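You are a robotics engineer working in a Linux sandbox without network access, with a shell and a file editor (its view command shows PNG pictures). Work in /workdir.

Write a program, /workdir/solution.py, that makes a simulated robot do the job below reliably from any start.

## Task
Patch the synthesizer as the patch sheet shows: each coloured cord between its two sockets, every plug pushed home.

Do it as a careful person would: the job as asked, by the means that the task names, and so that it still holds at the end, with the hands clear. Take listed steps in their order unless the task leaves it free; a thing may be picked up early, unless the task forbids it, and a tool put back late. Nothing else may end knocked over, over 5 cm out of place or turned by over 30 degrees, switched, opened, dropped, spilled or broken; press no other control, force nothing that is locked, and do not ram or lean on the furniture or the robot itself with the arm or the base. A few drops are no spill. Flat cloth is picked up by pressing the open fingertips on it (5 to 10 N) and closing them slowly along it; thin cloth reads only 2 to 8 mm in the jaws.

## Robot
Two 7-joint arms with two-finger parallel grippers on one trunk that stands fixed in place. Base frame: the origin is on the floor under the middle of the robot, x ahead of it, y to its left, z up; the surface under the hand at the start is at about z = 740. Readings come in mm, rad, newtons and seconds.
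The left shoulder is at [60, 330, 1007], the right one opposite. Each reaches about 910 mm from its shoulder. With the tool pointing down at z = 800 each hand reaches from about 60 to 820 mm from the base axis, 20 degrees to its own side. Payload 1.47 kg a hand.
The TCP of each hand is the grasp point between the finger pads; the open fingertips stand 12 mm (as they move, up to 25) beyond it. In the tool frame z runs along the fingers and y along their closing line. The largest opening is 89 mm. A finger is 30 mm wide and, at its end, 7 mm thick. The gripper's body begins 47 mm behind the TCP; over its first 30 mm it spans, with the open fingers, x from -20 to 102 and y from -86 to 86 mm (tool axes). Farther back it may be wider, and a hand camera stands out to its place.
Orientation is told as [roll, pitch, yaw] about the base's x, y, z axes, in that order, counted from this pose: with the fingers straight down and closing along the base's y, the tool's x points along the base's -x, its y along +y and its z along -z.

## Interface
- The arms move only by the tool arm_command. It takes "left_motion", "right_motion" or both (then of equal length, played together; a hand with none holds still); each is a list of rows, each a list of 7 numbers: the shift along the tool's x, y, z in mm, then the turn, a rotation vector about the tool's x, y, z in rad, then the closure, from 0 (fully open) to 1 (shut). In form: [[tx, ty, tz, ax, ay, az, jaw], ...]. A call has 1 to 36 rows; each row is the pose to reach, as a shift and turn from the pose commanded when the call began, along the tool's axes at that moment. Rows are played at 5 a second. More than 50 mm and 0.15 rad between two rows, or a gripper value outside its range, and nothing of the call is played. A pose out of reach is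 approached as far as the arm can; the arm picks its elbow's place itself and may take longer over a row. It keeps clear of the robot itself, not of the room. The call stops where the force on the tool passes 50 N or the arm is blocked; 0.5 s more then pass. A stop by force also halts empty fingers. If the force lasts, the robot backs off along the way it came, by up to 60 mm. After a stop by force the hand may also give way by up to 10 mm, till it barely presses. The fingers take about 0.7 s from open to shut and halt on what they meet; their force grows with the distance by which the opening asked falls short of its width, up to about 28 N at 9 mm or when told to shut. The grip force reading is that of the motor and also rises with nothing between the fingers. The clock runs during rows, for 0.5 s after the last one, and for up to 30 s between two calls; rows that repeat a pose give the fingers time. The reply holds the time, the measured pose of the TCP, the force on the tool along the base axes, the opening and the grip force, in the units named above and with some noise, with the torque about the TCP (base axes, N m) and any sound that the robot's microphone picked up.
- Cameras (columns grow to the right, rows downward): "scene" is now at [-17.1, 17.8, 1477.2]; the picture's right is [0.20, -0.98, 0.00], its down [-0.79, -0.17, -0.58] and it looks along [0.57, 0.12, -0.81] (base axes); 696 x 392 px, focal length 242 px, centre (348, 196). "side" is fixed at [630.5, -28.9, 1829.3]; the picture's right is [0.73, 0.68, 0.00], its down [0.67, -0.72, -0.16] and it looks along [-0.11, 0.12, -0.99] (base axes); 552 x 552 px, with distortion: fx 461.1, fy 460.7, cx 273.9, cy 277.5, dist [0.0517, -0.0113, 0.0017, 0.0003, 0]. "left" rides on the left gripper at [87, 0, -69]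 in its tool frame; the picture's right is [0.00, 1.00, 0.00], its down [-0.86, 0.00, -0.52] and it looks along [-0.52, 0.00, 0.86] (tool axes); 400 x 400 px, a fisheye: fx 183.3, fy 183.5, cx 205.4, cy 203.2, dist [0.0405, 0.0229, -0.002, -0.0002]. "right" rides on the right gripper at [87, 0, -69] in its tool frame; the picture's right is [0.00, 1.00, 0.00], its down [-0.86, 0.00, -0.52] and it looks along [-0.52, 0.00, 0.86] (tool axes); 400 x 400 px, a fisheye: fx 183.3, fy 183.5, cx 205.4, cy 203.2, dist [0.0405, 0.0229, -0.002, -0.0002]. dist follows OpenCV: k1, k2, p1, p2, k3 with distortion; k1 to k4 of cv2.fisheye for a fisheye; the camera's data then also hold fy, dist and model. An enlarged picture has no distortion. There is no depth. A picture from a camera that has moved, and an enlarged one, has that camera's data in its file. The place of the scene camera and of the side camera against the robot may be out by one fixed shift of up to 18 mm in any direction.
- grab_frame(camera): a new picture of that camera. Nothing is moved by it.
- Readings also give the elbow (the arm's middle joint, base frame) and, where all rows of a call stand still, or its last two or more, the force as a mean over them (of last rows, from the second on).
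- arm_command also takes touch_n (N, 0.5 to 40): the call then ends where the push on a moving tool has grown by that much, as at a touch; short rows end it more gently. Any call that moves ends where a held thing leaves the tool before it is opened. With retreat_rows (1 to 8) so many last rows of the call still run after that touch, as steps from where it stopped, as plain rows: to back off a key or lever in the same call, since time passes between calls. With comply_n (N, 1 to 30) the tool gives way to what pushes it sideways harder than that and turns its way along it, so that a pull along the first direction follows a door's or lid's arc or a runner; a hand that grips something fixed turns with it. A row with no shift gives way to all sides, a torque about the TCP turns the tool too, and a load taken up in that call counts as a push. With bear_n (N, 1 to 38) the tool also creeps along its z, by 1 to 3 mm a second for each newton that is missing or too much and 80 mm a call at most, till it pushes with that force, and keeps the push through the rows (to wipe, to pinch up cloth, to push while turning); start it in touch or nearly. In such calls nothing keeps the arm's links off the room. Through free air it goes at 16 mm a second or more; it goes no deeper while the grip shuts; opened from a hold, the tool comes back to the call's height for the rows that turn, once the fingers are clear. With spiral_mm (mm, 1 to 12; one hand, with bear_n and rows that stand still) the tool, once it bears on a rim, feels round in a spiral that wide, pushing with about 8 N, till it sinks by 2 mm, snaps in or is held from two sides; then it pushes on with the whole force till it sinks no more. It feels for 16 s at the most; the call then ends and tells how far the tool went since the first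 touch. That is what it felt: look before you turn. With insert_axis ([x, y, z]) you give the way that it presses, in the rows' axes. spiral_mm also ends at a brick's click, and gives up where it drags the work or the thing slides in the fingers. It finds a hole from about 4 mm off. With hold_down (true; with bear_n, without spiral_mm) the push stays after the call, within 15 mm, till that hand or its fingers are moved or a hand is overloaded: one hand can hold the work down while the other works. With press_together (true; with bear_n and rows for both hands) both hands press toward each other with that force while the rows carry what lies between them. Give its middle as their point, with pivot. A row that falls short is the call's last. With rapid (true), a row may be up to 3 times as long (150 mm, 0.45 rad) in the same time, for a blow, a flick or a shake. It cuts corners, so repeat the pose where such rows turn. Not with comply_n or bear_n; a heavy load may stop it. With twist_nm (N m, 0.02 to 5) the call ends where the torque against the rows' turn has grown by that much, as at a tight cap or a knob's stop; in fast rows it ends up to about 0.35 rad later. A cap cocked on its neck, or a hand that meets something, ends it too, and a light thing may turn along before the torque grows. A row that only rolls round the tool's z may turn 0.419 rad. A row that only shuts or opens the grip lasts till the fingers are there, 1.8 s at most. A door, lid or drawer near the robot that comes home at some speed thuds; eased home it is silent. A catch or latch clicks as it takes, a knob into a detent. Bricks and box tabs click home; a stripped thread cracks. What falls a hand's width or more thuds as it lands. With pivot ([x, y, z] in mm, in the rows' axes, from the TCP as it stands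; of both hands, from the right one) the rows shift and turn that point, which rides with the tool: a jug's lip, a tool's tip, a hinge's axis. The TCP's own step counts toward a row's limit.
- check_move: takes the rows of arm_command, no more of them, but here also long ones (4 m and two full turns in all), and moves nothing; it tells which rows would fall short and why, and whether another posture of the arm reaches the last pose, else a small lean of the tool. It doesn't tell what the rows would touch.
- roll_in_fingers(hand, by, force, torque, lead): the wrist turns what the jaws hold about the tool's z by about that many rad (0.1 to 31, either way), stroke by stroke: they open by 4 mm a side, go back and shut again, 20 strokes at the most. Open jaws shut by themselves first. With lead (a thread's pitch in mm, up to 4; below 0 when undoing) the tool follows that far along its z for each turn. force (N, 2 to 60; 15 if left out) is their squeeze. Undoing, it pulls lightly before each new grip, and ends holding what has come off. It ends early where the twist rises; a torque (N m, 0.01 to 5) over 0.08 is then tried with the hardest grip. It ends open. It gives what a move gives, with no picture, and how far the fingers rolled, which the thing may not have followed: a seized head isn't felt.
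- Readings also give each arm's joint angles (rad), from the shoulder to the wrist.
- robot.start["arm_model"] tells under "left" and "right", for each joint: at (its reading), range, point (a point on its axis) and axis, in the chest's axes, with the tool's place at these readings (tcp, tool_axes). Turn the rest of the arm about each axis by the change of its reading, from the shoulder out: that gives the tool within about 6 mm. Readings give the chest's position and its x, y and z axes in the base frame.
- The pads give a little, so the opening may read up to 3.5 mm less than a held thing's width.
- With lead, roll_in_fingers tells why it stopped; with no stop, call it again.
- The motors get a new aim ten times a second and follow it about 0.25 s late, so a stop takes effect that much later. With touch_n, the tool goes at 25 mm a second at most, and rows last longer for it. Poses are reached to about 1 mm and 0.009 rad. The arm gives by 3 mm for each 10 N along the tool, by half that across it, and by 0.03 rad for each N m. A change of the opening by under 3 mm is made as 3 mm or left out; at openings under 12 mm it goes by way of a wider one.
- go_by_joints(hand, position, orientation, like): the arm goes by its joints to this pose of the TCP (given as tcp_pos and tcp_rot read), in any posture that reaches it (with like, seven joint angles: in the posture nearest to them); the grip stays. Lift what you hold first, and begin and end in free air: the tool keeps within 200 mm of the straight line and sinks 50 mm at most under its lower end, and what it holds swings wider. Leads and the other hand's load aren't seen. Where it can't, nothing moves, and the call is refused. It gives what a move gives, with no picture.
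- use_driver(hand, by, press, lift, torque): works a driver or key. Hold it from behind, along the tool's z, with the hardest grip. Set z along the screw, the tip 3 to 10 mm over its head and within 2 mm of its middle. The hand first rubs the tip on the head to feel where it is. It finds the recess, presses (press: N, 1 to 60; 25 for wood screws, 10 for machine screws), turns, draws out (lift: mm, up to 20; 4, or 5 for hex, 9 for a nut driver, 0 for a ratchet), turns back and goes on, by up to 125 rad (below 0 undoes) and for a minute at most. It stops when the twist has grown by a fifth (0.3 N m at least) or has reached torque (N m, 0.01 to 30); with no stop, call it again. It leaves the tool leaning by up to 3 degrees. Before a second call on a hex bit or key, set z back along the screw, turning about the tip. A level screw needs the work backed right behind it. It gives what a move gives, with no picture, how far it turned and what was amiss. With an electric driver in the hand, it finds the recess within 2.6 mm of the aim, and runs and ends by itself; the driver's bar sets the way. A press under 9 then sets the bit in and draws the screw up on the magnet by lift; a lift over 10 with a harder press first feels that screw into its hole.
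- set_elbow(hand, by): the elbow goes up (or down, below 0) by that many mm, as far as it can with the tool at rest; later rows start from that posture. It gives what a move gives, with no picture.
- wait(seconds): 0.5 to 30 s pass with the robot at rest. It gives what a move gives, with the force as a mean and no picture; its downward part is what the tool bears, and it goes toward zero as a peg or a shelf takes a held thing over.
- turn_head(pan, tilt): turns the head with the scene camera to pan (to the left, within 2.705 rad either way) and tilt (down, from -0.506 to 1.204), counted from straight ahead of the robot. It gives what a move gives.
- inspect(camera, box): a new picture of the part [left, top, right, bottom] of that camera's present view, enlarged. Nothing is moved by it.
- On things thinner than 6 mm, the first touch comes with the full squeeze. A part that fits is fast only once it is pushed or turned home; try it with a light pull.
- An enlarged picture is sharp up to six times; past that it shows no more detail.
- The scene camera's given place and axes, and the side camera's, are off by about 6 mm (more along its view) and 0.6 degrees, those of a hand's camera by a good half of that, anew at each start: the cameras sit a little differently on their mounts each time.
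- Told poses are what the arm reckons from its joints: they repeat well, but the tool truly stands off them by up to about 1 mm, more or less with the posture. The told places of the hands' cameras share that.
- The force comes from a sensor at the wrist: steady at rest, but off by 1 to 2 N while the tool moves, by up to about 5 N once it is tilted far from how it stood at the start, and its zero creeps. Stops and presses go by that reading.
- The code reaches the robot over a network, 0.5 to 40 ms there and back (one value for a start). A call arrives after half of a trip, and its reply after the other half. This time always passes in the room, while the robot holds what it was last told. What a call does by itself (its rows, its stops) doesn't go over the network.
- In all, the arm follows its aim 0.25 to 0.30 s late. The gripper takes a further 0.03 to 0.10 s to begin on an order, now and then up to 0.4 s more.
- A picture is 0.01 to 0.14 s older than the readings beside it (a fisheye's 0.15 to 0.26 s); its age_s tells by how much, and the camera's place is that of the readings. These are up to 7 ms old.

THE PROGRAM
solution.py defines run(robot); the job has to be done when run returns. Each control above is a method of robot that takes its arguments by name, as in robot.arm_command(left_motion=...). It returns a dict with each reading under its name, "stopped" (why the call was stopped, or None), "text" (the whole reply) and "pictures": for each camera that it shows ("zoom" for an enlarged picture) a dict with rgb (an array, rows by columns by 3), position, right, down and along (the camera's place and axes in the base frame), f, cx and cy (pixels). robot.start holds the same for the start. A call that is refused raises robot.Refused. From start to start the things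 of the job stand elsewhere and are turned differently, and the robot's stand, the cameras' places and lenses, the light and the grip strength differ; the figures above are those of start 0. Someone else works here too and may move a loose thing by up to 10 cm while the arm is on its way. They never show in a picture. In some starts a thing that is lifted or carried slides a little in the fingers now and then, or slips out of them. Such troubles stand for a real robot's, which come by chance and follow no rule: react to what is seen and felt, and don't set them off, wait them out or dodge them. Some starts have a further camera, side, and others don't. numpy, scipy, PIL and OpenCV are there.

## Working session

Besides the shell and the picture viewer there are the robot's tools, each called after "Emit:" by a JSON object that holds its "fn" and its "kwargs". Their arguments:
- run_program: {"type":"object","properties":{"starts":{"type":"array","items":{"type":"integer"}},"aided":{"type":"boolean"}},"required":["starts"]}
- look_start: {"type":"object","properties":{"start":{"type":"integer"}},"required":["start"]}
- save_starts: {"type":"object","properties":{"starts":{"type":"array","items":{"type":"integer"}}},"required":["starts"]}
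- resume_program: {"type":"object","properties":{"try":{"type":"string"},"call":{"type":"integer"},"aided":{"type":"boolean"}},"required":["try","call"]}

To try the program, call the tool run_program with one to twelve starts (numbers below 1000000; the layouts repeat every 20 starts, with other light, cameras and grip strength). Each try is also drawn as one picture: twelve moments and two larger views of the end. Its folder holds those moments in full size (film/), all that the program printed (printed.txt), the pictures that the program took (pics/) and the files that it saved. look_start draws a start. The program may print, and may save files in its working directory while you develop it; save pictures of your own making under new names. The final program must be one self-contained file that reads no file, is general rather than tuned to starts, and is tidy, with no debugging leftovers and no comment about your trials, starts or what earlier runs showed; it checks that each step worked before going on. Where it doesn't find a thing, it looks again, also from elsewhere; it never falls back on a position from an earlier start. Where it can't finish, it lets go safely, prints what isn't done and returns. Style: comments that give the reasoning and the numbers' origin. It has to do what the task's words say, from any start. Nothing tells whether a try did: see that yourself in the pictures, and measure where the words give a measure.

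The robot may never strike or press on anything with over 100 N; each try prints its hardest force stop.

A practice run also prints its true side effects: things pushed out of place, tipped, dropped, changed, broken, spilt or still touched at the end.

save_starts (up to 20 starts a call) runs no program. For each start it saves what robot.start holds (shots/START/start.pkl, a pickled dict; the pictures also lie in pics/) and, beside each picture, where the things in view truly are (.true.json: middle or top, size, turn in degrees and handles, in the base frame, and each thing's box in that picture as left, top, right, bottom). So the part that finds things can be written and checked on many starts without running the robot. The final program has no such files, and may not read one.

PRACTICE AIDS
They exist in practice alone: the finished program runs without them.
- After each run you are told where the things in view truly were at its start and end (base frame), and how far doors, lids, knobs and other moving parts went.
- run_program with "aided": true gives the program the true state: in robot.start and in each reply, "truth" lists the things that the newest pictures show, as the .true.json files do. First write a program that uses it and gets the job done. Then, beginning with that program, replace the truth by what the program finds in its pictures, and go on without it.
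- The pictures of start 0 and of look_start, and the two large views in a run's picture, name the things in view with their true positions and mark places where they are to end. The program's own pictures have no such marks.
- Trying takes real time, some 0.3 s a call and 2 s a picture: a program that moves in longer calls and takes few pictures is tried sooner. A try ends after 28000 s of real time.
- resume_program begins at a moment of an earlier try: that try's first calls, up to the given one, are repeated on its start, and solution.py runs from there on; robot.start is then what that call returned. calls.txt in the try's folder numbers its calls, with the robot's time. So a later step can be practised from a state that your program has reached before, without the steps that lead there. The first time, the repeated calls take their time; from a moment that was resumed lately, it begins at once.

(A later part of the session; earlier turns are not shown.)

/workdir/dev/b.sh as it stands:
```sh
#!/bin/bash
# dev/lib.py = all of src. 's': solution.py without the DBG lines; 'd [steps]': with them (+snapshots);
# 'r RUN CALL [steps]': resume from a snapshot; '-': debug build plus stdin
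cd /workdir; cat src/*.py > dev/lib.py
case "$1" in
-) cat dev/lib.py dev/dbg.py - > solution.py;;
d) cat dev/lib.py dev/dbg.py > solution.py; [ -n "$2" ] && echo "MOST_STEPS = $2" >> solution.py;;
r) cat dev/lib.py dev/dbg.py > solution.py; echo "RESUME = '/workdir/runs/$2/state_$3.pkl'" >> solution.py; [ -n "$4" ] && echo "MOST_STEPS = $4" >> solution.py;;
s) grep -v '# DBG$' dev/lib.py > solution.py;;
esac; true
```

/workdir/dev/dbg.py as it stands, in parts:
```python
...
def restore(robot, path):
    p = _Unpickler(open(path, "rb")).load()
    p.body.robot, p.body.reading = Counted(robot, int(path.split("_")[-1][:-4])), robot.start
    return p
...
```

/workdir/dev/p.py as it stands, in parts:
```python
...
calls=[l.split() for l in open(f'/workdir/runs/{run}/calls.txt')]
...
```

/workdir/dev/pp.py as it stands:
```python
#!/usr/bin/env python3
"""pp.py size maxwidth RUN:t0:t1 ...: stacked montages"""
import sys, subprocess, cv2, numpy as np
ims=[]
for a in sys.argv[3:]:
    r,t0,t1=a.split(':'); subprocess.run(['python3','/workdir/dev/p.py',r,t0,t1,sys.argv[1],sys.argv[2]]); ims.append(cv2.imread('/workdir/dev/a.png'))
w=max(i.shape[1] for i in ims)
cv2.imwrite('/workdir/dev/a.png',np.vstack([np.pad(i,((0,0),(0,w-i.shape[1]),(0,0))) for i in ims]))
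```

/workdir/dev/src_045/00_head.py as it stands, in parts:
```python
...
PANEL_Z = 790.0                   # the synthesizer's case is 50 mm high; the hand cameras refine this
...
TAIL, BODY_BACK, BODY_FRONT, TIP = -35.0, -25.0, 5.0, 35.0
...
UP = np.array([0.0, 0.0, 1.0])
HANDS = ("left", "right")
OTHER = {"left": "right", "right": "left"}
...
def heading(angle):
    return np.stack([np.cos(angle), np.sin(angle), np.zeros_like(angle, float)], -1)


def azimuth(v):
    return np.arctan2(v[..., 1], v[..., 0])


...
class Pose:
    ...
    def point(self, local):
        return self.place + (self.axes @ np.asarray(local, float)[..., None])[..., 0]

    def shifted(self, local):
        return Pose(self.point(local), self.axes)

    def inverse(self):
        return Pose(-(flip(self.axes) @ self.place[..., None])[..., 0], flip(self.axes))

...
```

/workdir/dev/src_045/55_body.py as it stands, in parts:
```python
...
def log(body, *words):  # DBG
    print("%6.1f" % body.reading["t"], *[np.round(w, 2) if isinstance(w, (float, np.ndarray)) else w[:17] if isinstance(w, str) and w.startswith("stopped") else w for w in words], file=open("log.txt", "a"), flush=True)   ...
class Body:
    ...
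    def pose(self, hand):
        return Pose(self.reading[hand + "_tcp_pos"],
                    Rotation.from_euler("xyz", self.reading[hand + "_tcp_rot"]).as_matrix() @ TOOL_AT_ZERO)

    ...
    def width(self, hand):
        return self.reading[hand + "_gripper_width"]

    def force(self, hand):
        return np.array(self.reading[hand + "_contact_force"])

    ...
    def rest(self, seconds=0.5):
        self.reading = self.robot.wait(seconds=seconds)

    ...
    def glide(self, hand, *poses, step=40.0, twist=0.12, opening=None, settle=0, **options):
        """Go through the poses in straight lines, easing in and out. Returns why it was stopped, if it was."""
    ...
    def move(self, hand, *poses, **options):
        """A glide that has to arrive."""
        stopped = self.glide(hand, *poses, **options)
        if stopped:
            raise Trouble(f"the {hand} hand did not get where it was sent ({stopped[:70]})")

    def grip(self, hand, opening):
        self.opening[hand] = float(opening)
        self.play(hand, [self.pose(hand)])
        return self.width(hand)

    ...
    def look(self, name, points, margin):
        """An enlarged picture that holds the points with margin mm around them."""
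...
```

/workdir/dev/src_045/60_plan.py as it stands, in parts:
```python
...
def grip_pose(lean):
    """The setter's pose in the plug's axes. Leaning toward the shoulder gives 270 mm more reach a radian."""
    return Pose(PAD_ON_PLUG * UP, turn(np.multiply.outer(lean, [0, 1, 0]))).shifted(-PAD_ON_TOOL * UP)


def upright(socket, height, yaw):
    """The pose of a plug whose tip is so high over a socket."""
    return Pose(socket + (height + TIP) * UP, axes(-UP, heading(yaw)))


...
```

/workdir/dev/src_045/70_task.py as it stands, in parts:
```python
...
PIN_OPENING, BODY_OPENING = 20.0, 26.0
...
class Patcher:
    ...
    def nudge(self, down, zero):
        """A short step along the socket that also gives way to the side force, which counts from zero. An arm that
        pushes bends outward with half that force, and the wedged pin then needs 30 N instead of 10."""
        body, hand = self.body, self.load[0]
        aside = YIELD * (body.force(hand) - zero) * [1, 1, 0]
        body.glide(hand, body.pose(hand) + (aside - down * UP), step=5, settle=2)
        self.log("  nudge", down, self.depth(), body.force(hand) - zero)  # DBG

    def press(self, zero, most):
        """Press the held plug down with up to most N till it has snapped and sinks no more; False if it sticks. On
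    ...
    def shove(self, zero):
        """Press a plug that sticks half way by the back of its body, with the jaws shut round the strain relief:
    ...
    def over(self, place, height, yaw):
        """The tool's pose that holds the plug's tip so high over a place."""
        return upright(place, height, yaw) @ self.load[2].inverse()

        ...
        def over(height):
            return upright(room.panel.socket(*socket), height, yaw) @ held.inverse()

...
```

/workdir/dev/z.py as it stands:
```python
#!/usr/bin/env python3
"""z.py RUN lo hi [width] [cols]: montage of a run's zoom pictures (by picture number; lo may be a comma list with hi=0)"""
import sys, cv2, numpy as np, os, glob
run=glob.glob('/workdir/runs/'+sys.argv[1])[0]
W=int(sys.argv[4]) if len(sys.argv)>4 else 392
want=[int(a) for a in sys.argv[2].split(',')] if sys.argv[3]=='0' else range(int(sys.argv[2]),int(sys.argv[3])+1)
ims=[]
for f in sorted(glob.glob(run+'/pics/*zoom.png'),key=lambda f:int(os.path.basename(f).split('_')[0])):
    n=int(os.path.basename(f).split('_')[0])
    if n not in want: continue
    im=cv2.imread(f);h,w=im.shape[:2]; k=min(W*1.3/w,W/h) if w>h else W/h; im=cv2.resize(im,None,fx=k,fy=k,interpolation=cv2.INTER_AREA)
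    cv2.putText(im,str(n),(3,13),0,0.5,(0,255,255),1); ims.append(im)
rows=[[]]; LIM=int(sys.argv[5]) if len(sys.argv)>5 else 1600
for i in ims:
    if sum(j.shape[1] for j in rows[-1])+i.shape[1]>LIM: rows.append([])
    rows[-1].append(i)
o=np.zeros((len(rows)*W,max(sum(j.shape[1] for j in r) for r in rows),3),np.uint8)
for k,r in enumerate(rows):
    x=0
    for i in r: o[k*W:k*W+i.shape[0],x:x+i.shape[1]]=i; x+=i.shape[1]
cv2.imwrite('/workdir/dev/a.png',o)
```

View /workdir/runs/045_start88/film.png

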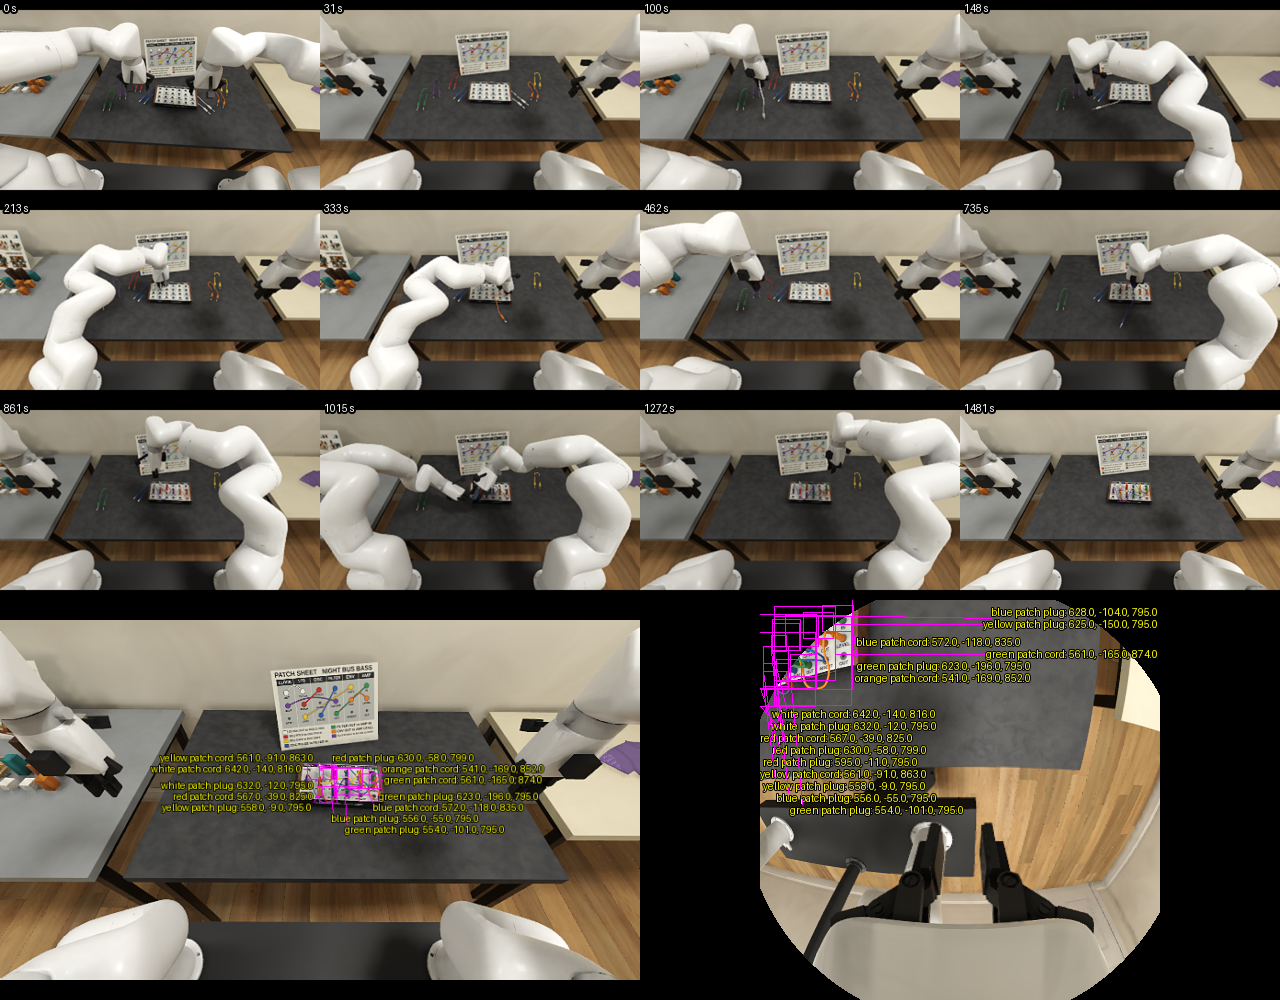

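```bash
cd /workdir; cat dev/p.py; python3 - <<'E'
# compress call list: runs of arm_command
for run in ('045_start88','045_start85'):
    L=[l.split() for l in open(f'/workdir/runs/{run}/calls.txt')]
    out=[];n=0
    for l in L:
        if l[3]=='arm_command': n+=1; continue
        if n>=12: out.append('[%s: %d cmds before, t=%s]'%(l[0],n,l[1]))
        n=0
    print(run,' '.join(out))
E
```

```text
#!/usr/bin/env python3
"""p.py RUN t0 t1 [size] [maxwidth]: montage of the zoom pictures taken between two robot times"""
import sys, glob, os, subprocess
run=sys.argv[1]; t0,t1=float(sys.argv[2]),float(sys.argv[3])
calls=[l.split() for l in open(f'/workdir/runs/{run}/calls.txt')]
times=[float(c[1]) for c in calls if c[3]=='inspect']
nums=sorted(int(os.path.basename(f).split('_')[0]) for f in glob.glob(f'/workdir/runs/{run}/pics/*zoom.png'))
times=times[len(times)-len(nums):]
sel=[(n,t) for n,t in zip(nums,times) if t0<=t<=t1]
print(sel)
subprocess.run(['python3','/workdir/dev/z.py',run,','.join(str(n) for n,t in sel),'0']+sys.argv[4:])
045_start88 [71: 16 cmds before, t=142.7] [119: 16 cmds before, t=237.2] [171: 19 cmds before, t=346.2] [214: 16 cmds before, t=423.2] [262: 15 cmds before, t=526.1] [279: 16 cmds before, t=553.3] [323: 18 cmds before, t=623.2] [342: 18 cmds before, t=653.7] [391: 17 cmds before, t=769.0] [432: 15 cmds before, t=834.5] [450: 17 cmds before, t=862.9] [500: 17 cmds before, t=982.1] [542: 15 cmds before, t=1067.2] [590: 16 cmds before, t=1181.5] [634: 17 cmds before, t=1274.1] [683: 16 cmds before, t=1391.6] [727: 18 cmds before, t=1474.5]
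045_start85 [69: 15 cmds before, t=124.5] [88: 18 cmds before, t=154.4] [130: 15 cmds before, t=234.3] [181: 19 cmds before, t=347.4] [226: 18 cmds before, t=430.9] [279: 20 cmds before, t=548.8] [323: 18 cmds before, t=620.0] [341: 17 cmds before, t=648.3] [399: 25 cmds before, t=766.8] [436: 36 cmds before, t=849.8] [486: 18 cmds before, t=952.6] [522: 13 cmds before, t=1020.9] [570: 22 cmds before, t=1103.3] [621: 19 cmds before, t=1208.2] [672: 23 cmds before, t=1305.7] [725: 21 cmds before, t=1424.2] [767: 16 cmds before, t=1507.7] [825: 26 cmds before, t=1617.5] [844: 18 cmds before, t=1646.3] [891: 21 cmds before, t=1728.2] [982: 90 cmds before, t=1840.8] [1013: 30 cmds before, t=1881.5] [1062: 44 cmds before, t=1957.8]
```

```bash
cd /workdir; python3 dev/pp.py 380 1520 045_start88:590:660; sed -n '296,350p' runs/045_start88/calls.txt | awk '{printf "%s:%s:%s ",$1,$2,substr($4,1,3)}'; echo; sed -n '845,1063p' runs/045_start85/calls.txt | awk '{printf "%s:%s:%s ",$1,$2,substr($4,1,3)}'
```

```text
[(344, 595.6), (345, 596.1), (347, 598.3), (388, 653.8), (389, 654.4), (390, 654.7), (391, 654.9), (392, 655.2), (393, 655.5)]
296:580.4:arm 297:582.6:arm 298:584.9:go_ 299:594.5:arm 300:595.6:wai 301:595.6:ins 302:596.1:ins 303:598.2:arm 304:598.3:ins 305:599.6:arm 306:602.2:arm 307:603.4:arm 308:604.6:arm 309:605.8:arm 310:607.0:arm 311:608.1:arm 312:609.3:arm 313:610.5:arm 314:611.7:arm 315:612.9:arm 316:614.0:arm 317:615.2:arm 318:616.4:arm 319:617.6:arm 320:619.0:arm 321:620.3:arm 322:622.1:arm 323:623.2:wai 324:624.8:arm 325:625.7:arm 326:626.9:arm 327:627.9:arm 328:629.1:arm 329:630.2:arm 330:631.4:arm 331:632.6:arm 332:633.8:arm 333:635.0:arm 334:636.2:arm 335:637.3:arm 336:638.5:arm 337:639.9:arm 338:641.3:arm 339:642.5:arm 340:644.3:arm 341:651.5:arm 342:653.7:go_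 343:653.8:ins 344:654.4:ins 345:654.7:ins 346:654.9:ins 347:655.2:ins 348:655.5:ins 349:660.1:go_ 350:661.9:arm 
845:1646.3:ins 846:1647.0:ins 847:1651.8:go_ 848:1654.3:arm 849:1654.3:ins 850:1655.7:arm 851:1655.7:ins 852:1659.6:arm 853:1661.8:arm 854:1663.0:arm 855:1670.3:arm 856:1673.7:go_ 857:1675.4:arm 858:1675.4:ins 859:1677.5:arm 860:1678.6:arm 861:1679.6:arm 862:1681.3:arm 863:1683.8:go_ 864:1697.0:arm 865:1698.0:wai 866:1698.0:ins 867:1698.6:ins 868:1700.7:arm 869:1700.7:ins 870:1702.1:arm 871:1704.1:arm 872:1705.2:arm 873:1706.4:arm 874:1707.6:arm 875:1708.7:arm 876:1709.9:arm 877:1711.0:arm 878:1712.2:arm 879:1713.4:arm 880:1714.5:arm 881:1715.7:arm 882:1716.8:arm 883:1718.0:arm 884:1719.2:arm 885:1720.3:arm 886:1721.5:arm 887:1722.8:arm 888:1724.2:arm 889:1725.4:arm 890:1727.2:arm 891:1728.2:wai 892:1729.8:arm 893:1730.7:arm 894:1732.0:arm 895:1732.9:arm 896:1734.1:arm 897:1735.2:arm 898:1736.4:arm 899:1737.5:arm 900:1738.7:arm 901:1739.9:arm 902:1741.0:arm 903:1742.2:arm 904:1743.5:arm 905:1744.9:arm 906:1746.1:arm 907:1747.8:arm 908:1750.0:arm 909:1751.1:arm 910:1752.3:arm 911:1753.5:arm 912:1754.6:arm 913:1755.8:arm 914:1757.0:arm 915:1758.1:arm 916:1759.3:arm 917:1760.4:arm 918:1761.3:arm 919:1762.7:arm 920:1764.5:arm 921:1765.8:arm 922:1767.4:arm 923:1768.4:arm 924:1769.9:arm 925:1770.9:arm 926:1772.5:arm 927:1773.6:arm 928:1775.2:arm 929:1776.1:arm 930:1777.8:arm 931:1779.0:arm 932:1780.5:arm 933:1781.5:arm 934:1783.0:arm 935:1784.0:arm 936:1785.2:arm 937:1787.1:arm 938:1788.2:arm 939:1789.4:arm 940:1790.5:arm 941:1791.7:arm 942:1792.9:arm 943:1794.0:arm 944:1795.2:arm 945:1796.3:arm 946:1797.5:arm 947:1799.3:arm 948:1800.4:arm 949:1801.6:arm 950:1802.7:arm 951:1803.9:arm 952:1805.1:arm 953:1806.2:arm 954:1807.4:arm 955:1808.5:arm 956:1809.7:arm 957:1811.0:arm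 958:1812.2:arm 959:1813.4:arm 960:1814.5:arm 961:1815.7:arm 962:1816.8:arm 963:1818.2:arm 964:1819.5:arm 965:1820.7:arm 966:1821.8:arm 967:1823.0:arm 968:1824.1:arm 969:1825.3:arm 970:1826.4:arm 971:1827.6:arm 972:1828.8:arm 973:1829.9:arm 974:1831.1:arm 975:1832.2:arm 976:1833.4:arm 977:1834.5:arm 978:1835.9:arm 979:1837.3:arm 980:1838.4:arm 981:1839.8:arm 982:1840.8:wai 983:1842.4:arm 984:1843.4:arm 985:1844.7:arm 986:1845.6:arm 987:1846.8:arm 988:1847.9:arm 989:1849.1:arm 990:1850.2:arm 991:1851.4:arm 992:1852.6:arm 993:1853.7:arm 994:1854.9:arm 995:1856.0:arm 996:1857.2:arm 997:1858.4:arm 998:1859.7:arm 999:1861.1:arm 1000:1862.2:arm 1001:1864.0:arm 1002:1866.2:arm 1003:1867.5:arm 1004:1868.7:arm 1005:1869.8:arm 1006:1871.0:arm 1007:1872.2:arm 1008:1873.3:arm 1009:1874.5:arm 1010:1875.6:arm 1011:1876.8:arm 1012:1880.5:arm 1013:1881.5:wai 1014:1881.5:ins 1015:1882.1:ins 1016:1884.2:arm 1017:1884.2:ins 1018:1885.0:arm 1019:1886.3:arm 1020:1888.3:arm 1021:1889.4:arm 1022:1891.8:arm 1023:1892.7:arm 1024:1894.3:arm 1025:1895.2:arm 1026:1897.0:arm 1027:1898.4:arm 1028:1900.1:arm 1029:1901.1:arm 1030:1902.9:arm 1031:1903.8:arm 1032:1905.6:arm 1033:1906.5:arm 1034:1908.3:arm 1035:1909.5:arm 1036:1910.6:arm 1037:1912.6:arm 1038:1913.8:arm 1039:1914.9:arm 1040:1916.1:arm 1041:1917.2:arm 1042:1918.4:arm 1043:1919.5:arm 1044:1920.7:arm 1045:1921.9:arm 1046:1923.0:arm 1047:1924.2:arm 1048:1925.3:arm 1049:1926.5:arm 1050:1927.7:arm 1051:1929.0:arm 1052:1930.4:arm 1053:1931.5:arm 1054:1932.9:arm 1055:1938.8:arm 1056:1940.1:arm 1057:1942.3:arm 1058:1943.7:arm 1059:1945.0:arm 1060:1947.7:arm 1061:1955.2:arm 1062:1957.8:go_ 1063:1957.8:ins 
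```

View /workdir/dev/a.png

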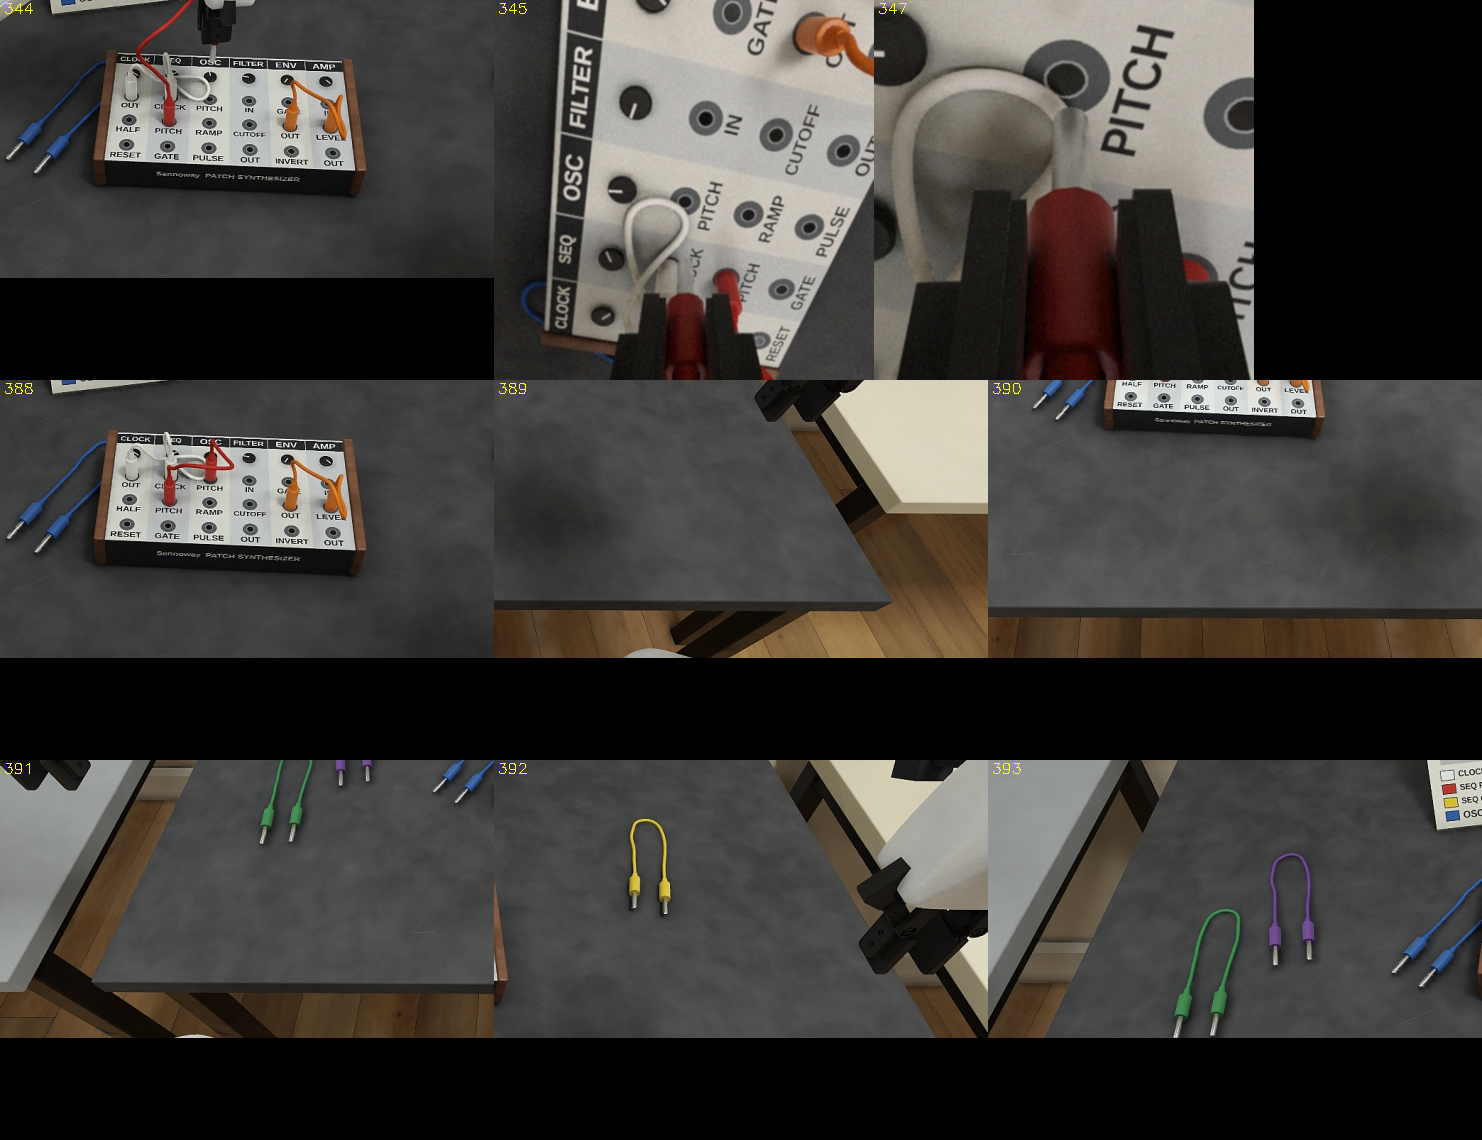

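```bash
cd /workdir; python3 dev/pp.py 380 1900 045_start85:1575:1650 045_start85:1690:1960 >/dev/null; sed -n '790,846p' runs/045_start85/calls.txt | awk '{printf "%s:%s:%s ",$1,$2,substr($4,1,3)}'; echo; python3 - <<'E'
import glob,re
for d in sorted(glob.glob('/workdir/runs/04[1-4]*/log.txt')):
    L=open(d).read().split('\n')
    for i,l in enumerate(L):
        if ' shove ' in l:
            j=i+1; seq=[]
            while 'nudge' in L[j] or 'note' in L[j] or ' stop ' in L[j]:
                if 'nudge' in L[j]:
                    w=L[j].split(); f=re.findall(r'\[([^\]]*)\]',L[j])[0].split()
                    seq.append('%.1f/%.0f'%(float(w[3]),float(f[2])))
                elif 'note' in L[j]: seq.append('SNAP' if 'snap' in L[j] else 'snd')
                else: seq.append('stop')
                j+=1
            print(d.split('/')[-2],l.split()[0],'w',l.split()[2],'d',l.split()[3],' '.join(seq),'=>',' '.join(L[j].split()[1:3]))
E
```

```text
790:1553.5:arm 791:1555.9:go_ 792:1569.0:arm 793:1581.8:arm 794:1582.8:wai 795:1582.9:ins 796:1583.5:ins 797:1584.9:arm 798:1585.0:ins 799:1586.3:arm 800:1588.0:arm 801:1589.2:arm 802:1590.3:arm 803:1591.5:arm 804:1592.7:arm 805:1593.8:arm 806:1595.0:arm 807:1596.1:arm 808:1597.3:arm 809:1598.5:arm 810:1599.6:arm 811:1600.8:arm 812:1602.0:arm 813:1603.1:arm 814:1604.3:arm 815:1605.4:arm 816:1606.6:arm 817:1607.7:arm 818:1608.9:arm 819:1610.1:arm 820:1611.2:arm 821:1612.6:arm 822:1613.9:arm 823:1615.1:arm 824:1616.5:arm 825:1617.5:wai 826:1619.1:arm 827:1620.0:arm 828:1621.4:arm 829:1622.5:arm 830:1623.7:arm 831:1624.8:arm 832:1626.0:arm 833:1627.2:arm 834:1628.3:arm 835:1629.5:arm 836:1630.6:arm 837:1631.8:arm 838:1633.0:arm 839:1634.3:arm 840:1635.7:arm 841:1636.8:arm 842:1638.2:arm 843:1644.5:arm 844:1646.3:go_ 845:1646.3:ins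 846:1647.0:ins 
041_start48 138.5 w 7.6 d 18.62 18.7/7 18.7/12 18.7/16 18.7/20 24.3/17 SNAP 28.6/17 28.6/19 28.7/20 28.6/10 28.7/5 => in 28.66
041_start48 428.2 w 7.6 d 19.86 19.9/6 19.9/12 19.9/18 19.9/23 28.0/16 SNAP 30.2/21 30.2/20 30.2/20 29.9/8 29.9/3 => in 29.94
041_start48 946.8 w 7.6 d 28.31 28.3/6 28.2/12 28.3/18 29.4/20 29.4/23 29.4/23 29.4/24 29.4/23 29.4/25 29.6/14 29.6/4 => regrip 13.7
041_start48 1036.2 w 7.6 d 23.18 23.2/7 23.2/13 23.2/17 24.5/21 24.5/27 24.5/29 24.5/35 24.6/37 24.6/38 24.7/37 24.9/27 24.8/16 24.9/6 24.8/5 => regrip 13.3
041_start48 1130.7 w 7.6 d 18.62 18.6/7 18.7/12 18.6/18 20.2/21 20.2/24 20.2/29 SNAP 21.4/33 21.6/32 21.8/32 21.8/20 21.6/11 21.6/5 => in 21.57
041_start48 1672.1 w 7.6 d 20.68 20.5/6 20.5/12 20.5/17 20.6/22 27.4/17 SNAP 30.6/18 30.6/20 30.6/20 30.9/11 30.9/3 => in 30.86
041_start51 999.2 w 7.7 d 26.01 25.9/5 25.9/10 25.8/14 27.5/16 27.5/21 27.4/21 27.4/23 27.4/23 27.4/24 27.4/16 27.4/8 26.1/6 26.1/3 => regrip 13.6
041_start51 1484.8 w 7.7 d 20.58 20.6/4 20.6/9 20.6/13 20.7/16 20.7/20 21.0/24 SNAP 31.1/17 31.1/19 31.1/20 31.1/11 31.0/7 31.0/3 => in 31.03
041_start52 138.3 w 7.5 d 18.65 18.6/7 18.6/12 18.7/18 18.7/22 26.7/16 SNAP 29.0/17 29.0/20 29.1/20 29.1/9 29.0/5 => in 29.03
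041_start52 619.8 w 7.5 d 18.12 18.1/6 18.1/10 18.2/15 18.2/19 18.1/23 26.5/18 SNAP 28.2/20 28.3/20 28.3/20 28.2/10 28.3/6 28.3/3 => in 28.31
041_start52 1380.8 w 7.3 d 21.54 21.5/6 21.5/11 21.5/17 24.9/17 SNAP 29.5/15 30.2/19 30.2/19 30.3/19 30.3/9 30.3/4 => in 30.32
041_start52 1499.1 w 7.5 d 22.09 21.9/6 22.2/11 22.3/16 22.3/20 27.0/17 SNAP 31.4/18 32.6/18 32.6/20 32.6/20 32.6/10 32.7/6 32.7/2 => in 32.68
041_start53 448.9 w 7.8 d 22.48 22.5/6 22.5/11 22.5/15 22.4/20 28.0/17 SNAP 31.5/18 32.8/18 32.8/20 32.8/20 32.8/10 32.8/4 => in 32.75
041_start53 1301.1 w 7.8 d 21.4 21.4/7 21.5/13 21.6/20 25.7/18 29.6/16 SNAP 31.4/21 31.4/21 31.4/20 31.4/8 31.5/3 => in 31.47
041_start53 1521.8 w 8.1 d 21.91 21.9/7 22.0/11 22.0/15 22.1/21 28.3/16 28.7/22 29.6/22 30.1/22 30.3/24 30.3/24 30.3/23 30.3/23 30.3/15 30.3/6 30.3/4 => regrip 13.6
041_start53 1624.0 w 7.8 d 30.18 30.2/8 30.2/13 30.2/16 30.3/22 31.4/21 31.4/23 31.3/24 31.3/22 31.3/24 31.6/15 31.6/7 31.5/2 => regrip 13.3
041_start53 1735.5 w 7.8 d 16.24 16.2/7 21.5/5 22.5/9 22.8/13 23.5/18 24.0/21 32.8/15 SNAP 34.5/18 34.5/20 34.5/19 34.5/9 34.5/4 => in 34.46
041_start54 862.0 w 7.6 d 19.07 19.1/5 19.1/10 19.0/12 19.1/16 19.1/21 25.4/17 SNAP 29.0/18 29.0/19 29.0/20 29.1/11 29.0/6 29.1/3 => in 29.07
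041_start54 1085.8 w 7.9 d 19.38 19.4/7 19.4/10 19.7/15 19.7/20 19.7/25 SNAP 28.8/18 29.8/20 29.8/20 29.8/19 29.8/10 29.7/4 => in 29.68
041_start55 805.1 w 8.1 d 26.24 26.2/7 26.3/13 26.7/17 27.2/22 27.4/22 SNAP stop 29.8/2 29.8/7 29.8/12 29.7/2 => in 29.74
041_start55 1228.7 w 7.3 d 18.49 18.1/6 18.1/11 18.4/16 18.5/20 18.6/26 SNAP 27.9/18 28.4/19 28.7/20 28.7/19 28.7/10 28.6/3 => in 28.58
041_start58 422.2 w 7.6 d 16.53 16.5/5 16.8/10 16.8/14 16.9/18 17.0/23 25.2/17 SNAP 27.2/19 27.2/20 27.2/20 27.2/12 27.1/4 => in 27.11
041_start58 530.4 w 7.2 d 14.74 14.7/5 14.9/9 14.9/14 15.0/19 15.0/23 23.2/16 SNAP 24.9/19 24.9/19 25.1/21 25.0/11 25.0/5 => in 25.0
041_start58 715.5 w 7.6 d 22.49 22.6/7 22.9/12 23.1/17 23.3/22 30.6/16 SNAP 33.3/17 33.3/20 33.3/20 33.3/9 33.3/5 33.2/2 => in 33.17
041_start58 818.0 w 7.6 d 13.6 13.6/6 13.6/10 13.6/14 13.7/18 13.7/24 19.9/19 SNAP 24.1/20 24.1/20 24.1/20 24.1/11 24.1/6 24.1/3 => in 24.08
041_start59 221.9 w 7.5 d 19.41 19.4/6 19.4/10 19.4/14 19.2/19 19.1/23 SNAP 29.1/16 29.4/18 29.4/20 29.4/20 29.4/11 29.4/5 => in 29.38
041_start59 790.4 w 8.1 d 27.15 27.1/6 27.3/10 27.3/14 27.3/17 27.6/22 28.5/22 28.5/22 28.5/24 28.6/23 28.6/24 28.8/16 28.7/8 27.4/5 27.4/4 => regrip 13.6
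041_start59 881.4 w 8.1 d 27.94 27.9/6 28.0/10 28.0/14 28.1/18 29.4/21 29.3/22 29.2/22 29.2/23 29.2/25 29.2/16 29.0/8 28.0/6 28.0/3 => regrip 13.6
041_start59 976.6 w 7.5 d 28.64 28.6/5 28.5/10 28.6/15 28.6/18 SNAP 32.1/19 32.1/19 32.1/20 32.1/11 31.9/5 => in 31.92
041_start59 2217.7 w 7.5 d 21.36 21.4/6 21.4/10 21.2/14 21.3/18 25.8/16 29.6/16 SNAP 31.6/20 31.6/19 31.6/20 31.6/11 31.6/5 31.6/4 => in 31.62
041_start63 401.0 w 7.6 d 19.42 19.4/6 19.5/11 19.4/15 19.5/19 19.6/24 28.0/18 SNAP 29.9/20 30.0/20 30.0/19 30.0/12 30.0/5 29.9/3 => in 29.89
041_start63 619.9 w 7.6 d 19.03 19.0/7 19.3/11 19.3/15 19.3/19 19.5/24 SNAP 29.3/15 29.7/18 29.6/19 29.6/19 29.7/12 29.6/4 => in 29.59
041_start70 223.7 w 7.6 d 19.6 19.6/6 19.5/10 19.5/15 19.6/20 19.6/24 SNAP 29.2/17 30.2/17 30.4/20 30.4/20 30.2/11 30.3/4 => in 30.27
041_start70 544.9 w 7.6 d 20.0 19.9/6 19.9/11 20.0/16 20.0/21 20.1/26 28.5/18 SNAP 30.1/21 30.1/21 30.2/21 30.1/11 30.1/3 => in 30.12
041_start77 1232.6 w 8.4 d 18.51 18.8/4 20.1/7 20.6/10 21.2/15 21.4/18 27.4/15 31.5/16 SNAP 33.7/19 33.7/19 33.6/19 33.6/10 33.6/7 33.5/2 => in 33.55
041_start77 1387.8 w 8.1 d 19.02 19.2/5 19.1/10 19.2/15 19.3/19 19.8/23 SNAP 28.7/16 29.8/19 29.8/20 29.8/19 29.8/9 29.8/5 29.8/2 => in 29.8
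041_start79 217.2 w 7.6 d 20.8 20.6/6 20.6/10 20.6/14 20.7/18 20.6/22 28.4/17 SNAP 30.8/20 30.8/19 30.8/20 30.7/11 30.7/5 30.7/4 => in 30.68
041_start79 1942.5 w 7.6 d 20.61 20.6/5 20.6/10 20.6/14 20.6/18 20.6/22 28.2/17 SNAP 31.1/19 31.1/19 31.1/19 31.1/12 31.0/5 31.1/3 => in 31.08
043_start119 1439.6 w 8.1 d 18.99 19.0/6 19.0/12 19.1/16 19.1/20 19.2/25 SNAP 29.1/16 29.2/20 29.2/19 29.2/10 29.1/3 => in 29.14
043_start61 837.8 w 7.6 d 20.42 20.7/6 20.7/10 20.7/15 20.7/20 21.0/24 SNAP 29.8/17 31.1/17 31.1/20 31.1/20 31.1/10 31.1/5 31.0/2 => in 31.01
043_start61 970.5 w 7.6 d 20.16 20.2/8 20.2/13 20.2/19 20.3/22 26.5/18 27.4/22 27.4/24 27.4/24 27.4/25 27.4/25 27.4/14 27.4/4 => regrip 13.6
043_start62 766.5 w 7.6 d 20.36 20.4/4 20.2/9 20.3/13 20.3/17 20.4/21 20.5/25 SNAP 30.2/18 30.4/19 30.4/20 30.4/12 30.3/5 => in 30.32
043_start62 1009.6 w 7.6 d 19.32 19.3/5 19.8/11 19.9/16 19.8/20 19.6/25 28.0/18 SNAP 29.7/22 29.8/20 29.8/20 29.7/10 29.8/6 29.7/2 => in 29.67
043_start64 926.6 w 7.6 d 26.54 26.6/7 26.6/12 28.0/15 28.0/22 28.0/22 28.1/24 28.0/23 28.0/23 27.6/14 26.8/6 26.8/2 => regrip 13.6
043_start64 1005.3 w 7.6 d 27.07 27.0/7 27.0/13 28.0/17 28.3/21 28.2/21 28.2/23 28.2/24 28.2/24 28.1/12 28.0/6 26.6/5 26.6/2 => regrip 13.6
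043_start64 1279.9 w 7.6 d 25.99 25.9/7 26.0/12 26.0/19 26.4/23 26.7/21 26.8/24 26.9/24 26.8/13 26.8/3 => regrip 13.6
043_start64 1395.8 w 7.6 d 25.38 25.4/4 25.5/10 25.8/15 26.3/19 26.5/21 26.8/25 26.8/24 26.8/22 26.8/25 26.8/12 26.8/4 => regrip 13.6
043_start64 1481.8 w 7.6 d 25.94 25.7/7 25.8/13 25.9/19 26.6/22 27.1/22 SNAP 29.4/20 29.4/20 29.4/21 29.3/8 29.2/3 => in 29.24
043_start66 204.9 w 7.6 d 19.9 19.9/7 19.6/12 19.6/15 19.6/20 19.6/23 SNAP 29.1/17 29.8/18 29.8/20 29.8/20 29.8/11 29.8/6 29.8/3 => in 29.76
043_start66 736.0 w 7.6 d 20.37 20.4/6 20.5/12 20.5/18 20.6/22 28.3/15 SNAP 30.7/18 30.7/20 30.7/20 30.7/10 30.6/3 => in 30.6
043_start66 1152.5 w 8.0 d 20.29 20.4/8 20.4/13 20.4/20 20.4/23 SNAP 29.3/15 30.6/18 30.7/20 30.7/21 30.7/8 30.6/2 => in 30.63
043_start67 862.8 w 7.6 d 27.28 27.3/7 27.4/12 27.4/16 27.5/19 27.7/21 27.8/24 27.9/23 28.0/14 28.0/5 28.0/5 28.0/3 => regrip 13.7
043_start67 950.0 w 7.6 d 27.6 27.6/7 27.6/12 27.7/16 27.6/20 27.7/21 SNAP 30.9/19 30.9/21 30.9/20 30.8/11 30.9/6 30.8/3 => in 30.76
043_start67 1584.0 w 8.0 d 20.29 20.4/7 20.4/14 20.4/19 20.4/22 20.9/28 SNAP 30.8/18 30.8/21 30.8/20 30.8/10 30.7/6 30.7/2 => in 30.69
043_start68 231.7 w 7.7 d 20.09 20.1/6 20.1/11 20.1/15 21.0/20 23.7/20 SNAP 29.5/17 30.2/18 30.2/22 30.2/20 30.2/10 30.1/5 => in 30.15
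043_start68 658.1 w 7.7 d 18.49 18.5/6 18.7/11 18.7/16 18.7/20 19.0/24 SNAP 29.0/16 29.4/19 29.3/19 29.3/19 29.3/9 29.4/5 29.3/1 => in 29.26
043_start68 1180.4 w 7.7 d 19.98 20.0/9 20.1/13 20.1/20 20.2/24 28.4/16 SNAP 30.2/21 30.2/19 30.2/21 30.2/9 30.2/4 => in 30.21
043_start68 1405.0 w 7.7 d 19.19 19.2/8 19.3/13 19.2/17 19.3/22 20.0/26 27.2/21 27.2/24 27.2/24 27.2/23 27.2/23 27.3/14 27.2/4 => regrip 13.2
043_start68 1732.0 w 7.7 d 18.58 18.8/6 18.7/11 18.8/16 18.7/21 18.7/25 SNAP 27.5/18 28.8/17 28.9/20 28.9/19 28.9/10 28.9/4 => in 28.89
043_start69 1546.7 w 7.5 d 19.34 19.3/6 19.3/8 19.5/12 19.5/16 19.6/19 19.8/22 25.0/21 25.0/22 25.1/23 25.1/23 25.2/24 25.2/17 25.2/11 25.1/7 25.2/3 => regrip 13.7
043_start69 1644.5 w 7.5 d 18.93 19.0/6 19.0/9 19.1/12 19.1/16 19.1/19 19.3/22 25.1/22 25.1/24 25.1/22 25.1/22 25.1/24 25.1/17 25.1/10 25.1/6 25.0/4 => regrip 13.7
043_start78 153.1 w 7.6 d 20.38 20.4/5 20.2/10 20.2/15 20.1/18 20.2/23 28.4/16 SNAP 30.3/19 30.3/19 30.3/21 30.3/12 30.4/5 => in 30.36
043_start78 629.4 w 7.6 d 21.0 21.0/6 21.1/10 21.2/14 21.2/19 21.2/23 29.6/17 SNAP 31.3/20 31.4/20 31.4/20 31.4/11 31.4/6 31.4/3 => in 31.39
043_start78 1331.7 w 7.6 d 19.54 19.5/4 19.4/10 19.4/14 19.5/19 19.9/23 26.4/18 26.4/23 26.4/23 26.7/24 26.7/24 27.1/23 27.0/13 27.1/6 27.1/4 => regrip 13.7
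043_start78 1541.8 w 7.6 d 19.88 19.9/6 20.1/11 20.1/15 20.0/20 20.0/25 27.0/20 SNAP 30.0/18 30.0/20 30.0/20 30.0/10 30.0/5 => in 29.96
043_start99 133.1 w 7.5 d 19.94 19.9/5 20.0/8 19.9/12 20.0/16 20.1/19 20.1/23 SNAP 28.7/17 30.1/18 30.1/20 30.1/19 30.1/12 30.1/7 30.1/4 => in 30.07
043_start99 437.3 w 7.5 d 26.92 26.9/7 27.0/11 26.9/15 27.0/20 27.2/21 27.4/23 27.9/22 28.1/23 28.1/25 27.9/23 27.9/24 27.9/16 27.9/8 27.9/5 27.9/4 => regrip 13.6
043_start99 553.9 w 7.5 d 26.34 26.3/5 26.5/9 26.5/14 26.6/17 27.1/21 27.3/22 27.4/23 27.3/24 27.3/24 27.4/15 27.3/6 27.4/5 27.4/3 => regrip 13.6
043_start99 649.6 w 7.5 d 27.2 27.4/6 27.3/10 27.4/14 27.3/18 27.4/22 28.0/21 SNAP 30.5/20 30.5/20 30.5/20 30.6/12 30.5/5 => in 30.47
043_start99 1893.3 w 7.5 d 20.49 20.5/6 20.4/10 20.3/14 20.4/18 20.5/23 SNAP 30.5/15 30.5/20 30.5/20 30.5/11 30.4/5 => in 30.44
044_start67 330.1 w 7.6 d 17.09 17.0/6 17.2/12 17.5/18 18.1/22 stop 24.0/0 24.0/8 24.0/13 24.0/18 25.6/19 26.7/21 28.3/22 SNAP 30.1/20 30.2/20 30.2/20 stop 30.0/1 => in 29.97
```

View /workdir/dev/a.png

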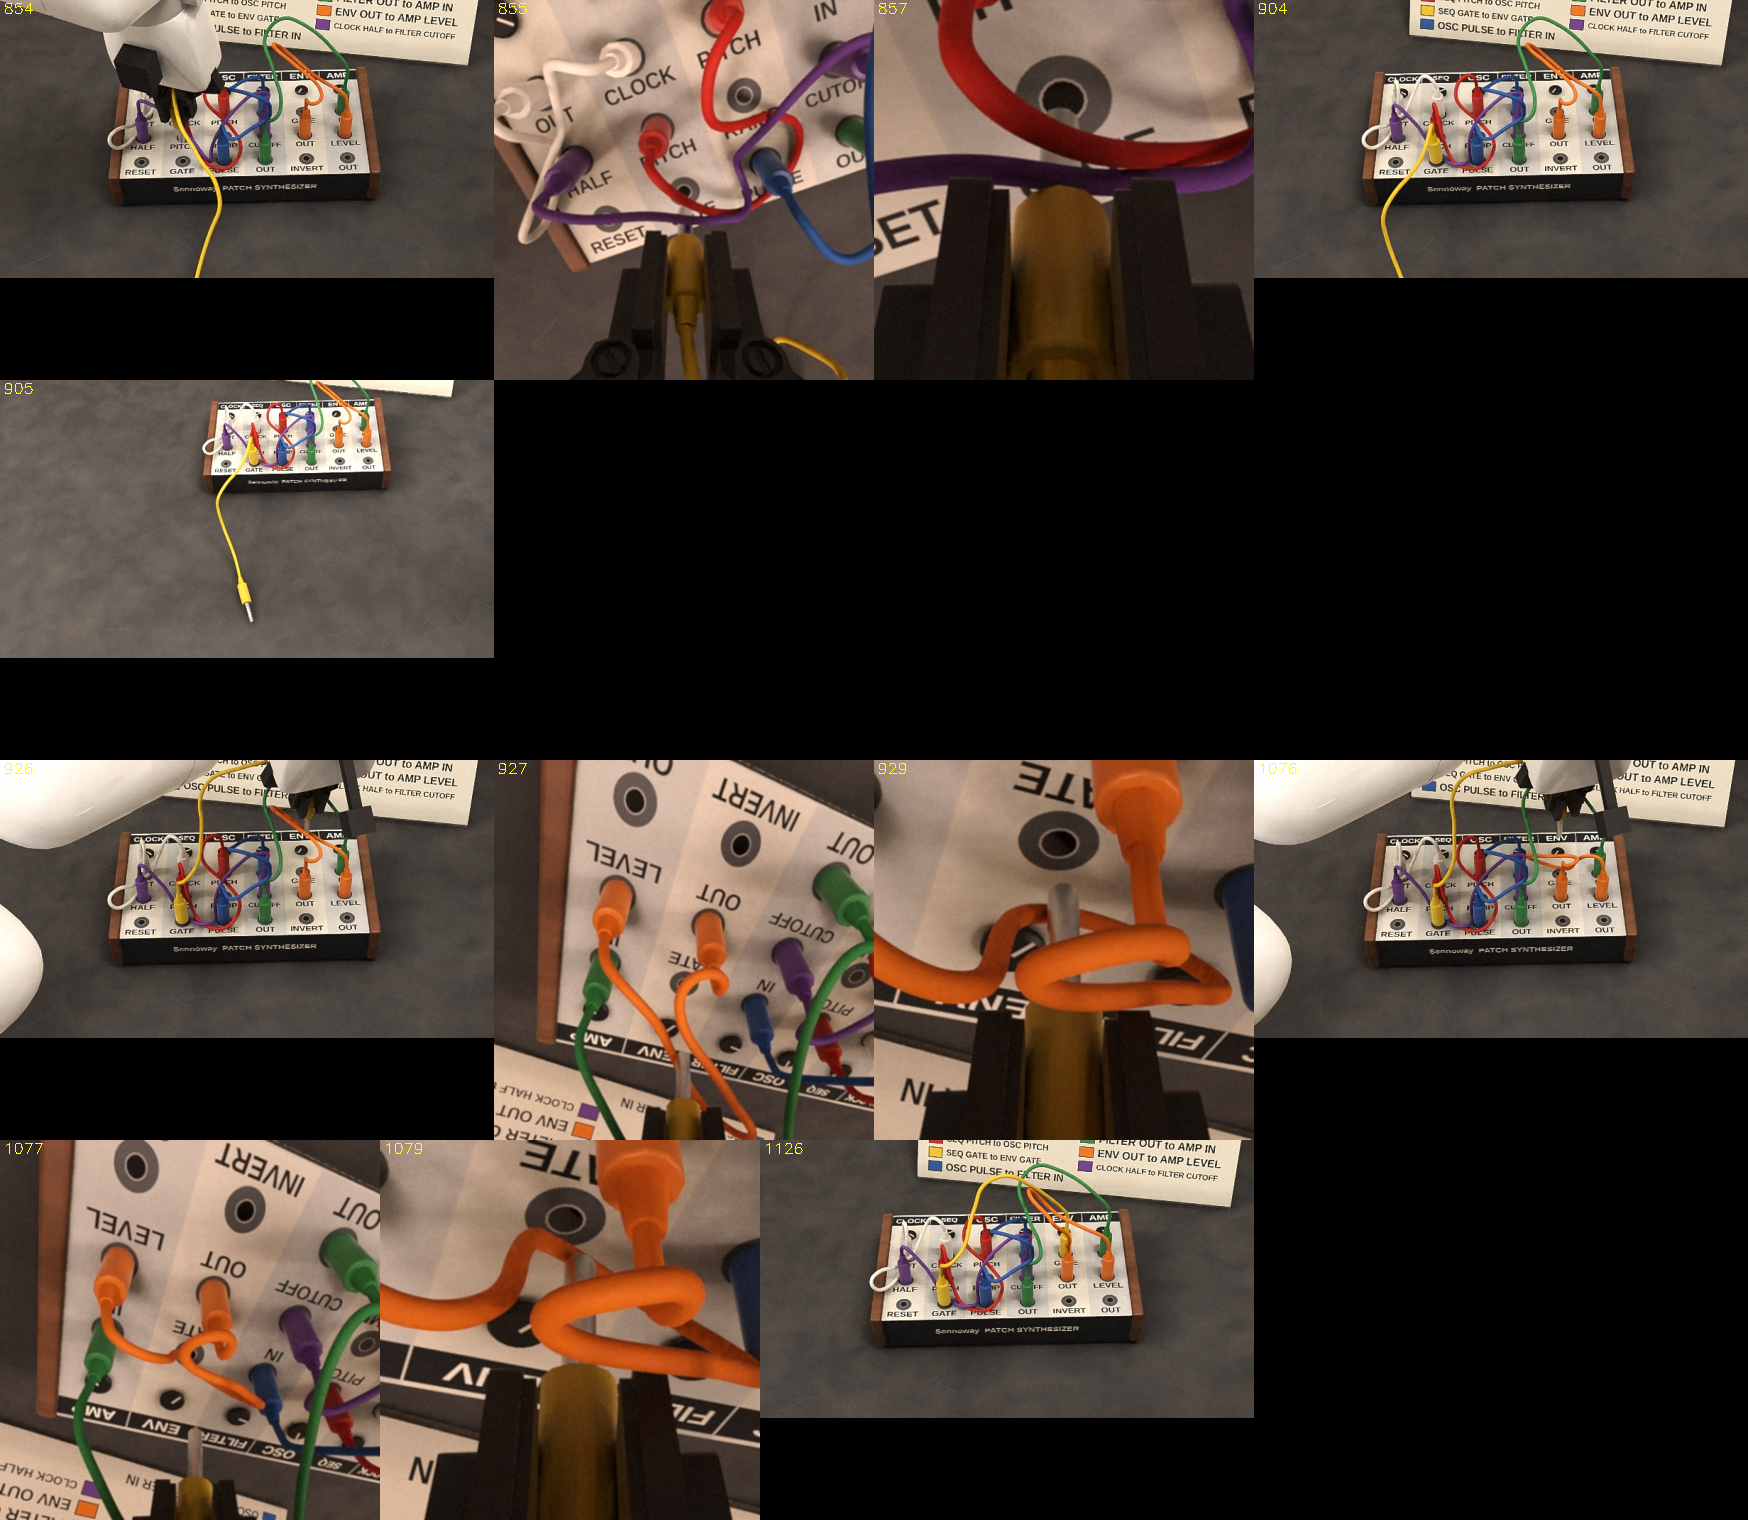

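```bash
cd /workdir; cat > dev/x88.py <<'E'
def setup(robot):
    p = restore(robot, '/workdir/runs/043_start68/state_22.pkl')
    b = p.body
    hand = min(HANDS, key=lambda h: abs(b.width(h) - 13.7))
    b.opening = {hand: 0.0, OTHER[hand]: BODY_OPENING}
    tool = b.pose(hand)
    yaw = azimuth(-tool.y) - np.pi / 2
    lean = np.arcsin(tool.z @ heading(yaw))
    place = (tool @ grip_pose(lean).inverse()).point(TIP * UP) * [1, 1, 0] + PANEL_Z * UP
    p.load = hand, COLOUR, tool.inverse() @ upright(place, 7, yaw)
    p.log("setup", hand, place, yaw, lean, (tool @ grip_pose(lean).inverse()).point(TIP * UP))
    return p, hand, place, yaw
def tell(p, place, what):
    r = p.body.robot.inspect(camera="scene", box=[250, 120, 450, 260])
    things = [t for t in r.get("truth") or [] if t["name"] == COLOUR + " patch plug"]
    t = min(things, key=lambda t: np.linalg.norm(t["centre"] - place), default=None)
    p.log("TRUE", what, t and t["centre"])
COLOUR = "red"
E
dev/b.sh - < <(cat dev/x88.py; cat <<'E'
def run(robot):
    p, hand, place, yaw = setup(robot); b = p.body
    b.look(hand, [place, place + 50 * UP], 40)
    tell(p, place, "before")
    zero = b.force(hand)
    b.glide(hand, p.over(place, -10, yaw), step=2, touch_n=3)
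    ok = p.press(zero, 22); p.log("press", ok); tell(p, place, "pressed")
    if not ok:
        ok = p.shove(zero); p.log("shove ->", ok); tell(p, place, "shoved")
    for _ in range(6):
        p.nudge(-0.7, zero); tell(p, place, "easing")
    b.grip(hand, BODY_OPENING); tell(p, place, "open")
    for _ in range(4):
        b.rest(2); tell(p, place, "wait")
    b.move(hand, b.pose(hand).shifted(-60 * UP)); tell(p, place, "away")
    b.look(hand, [place, place + 50 * UP], 40)
E
)
```

```text
(no output)
```

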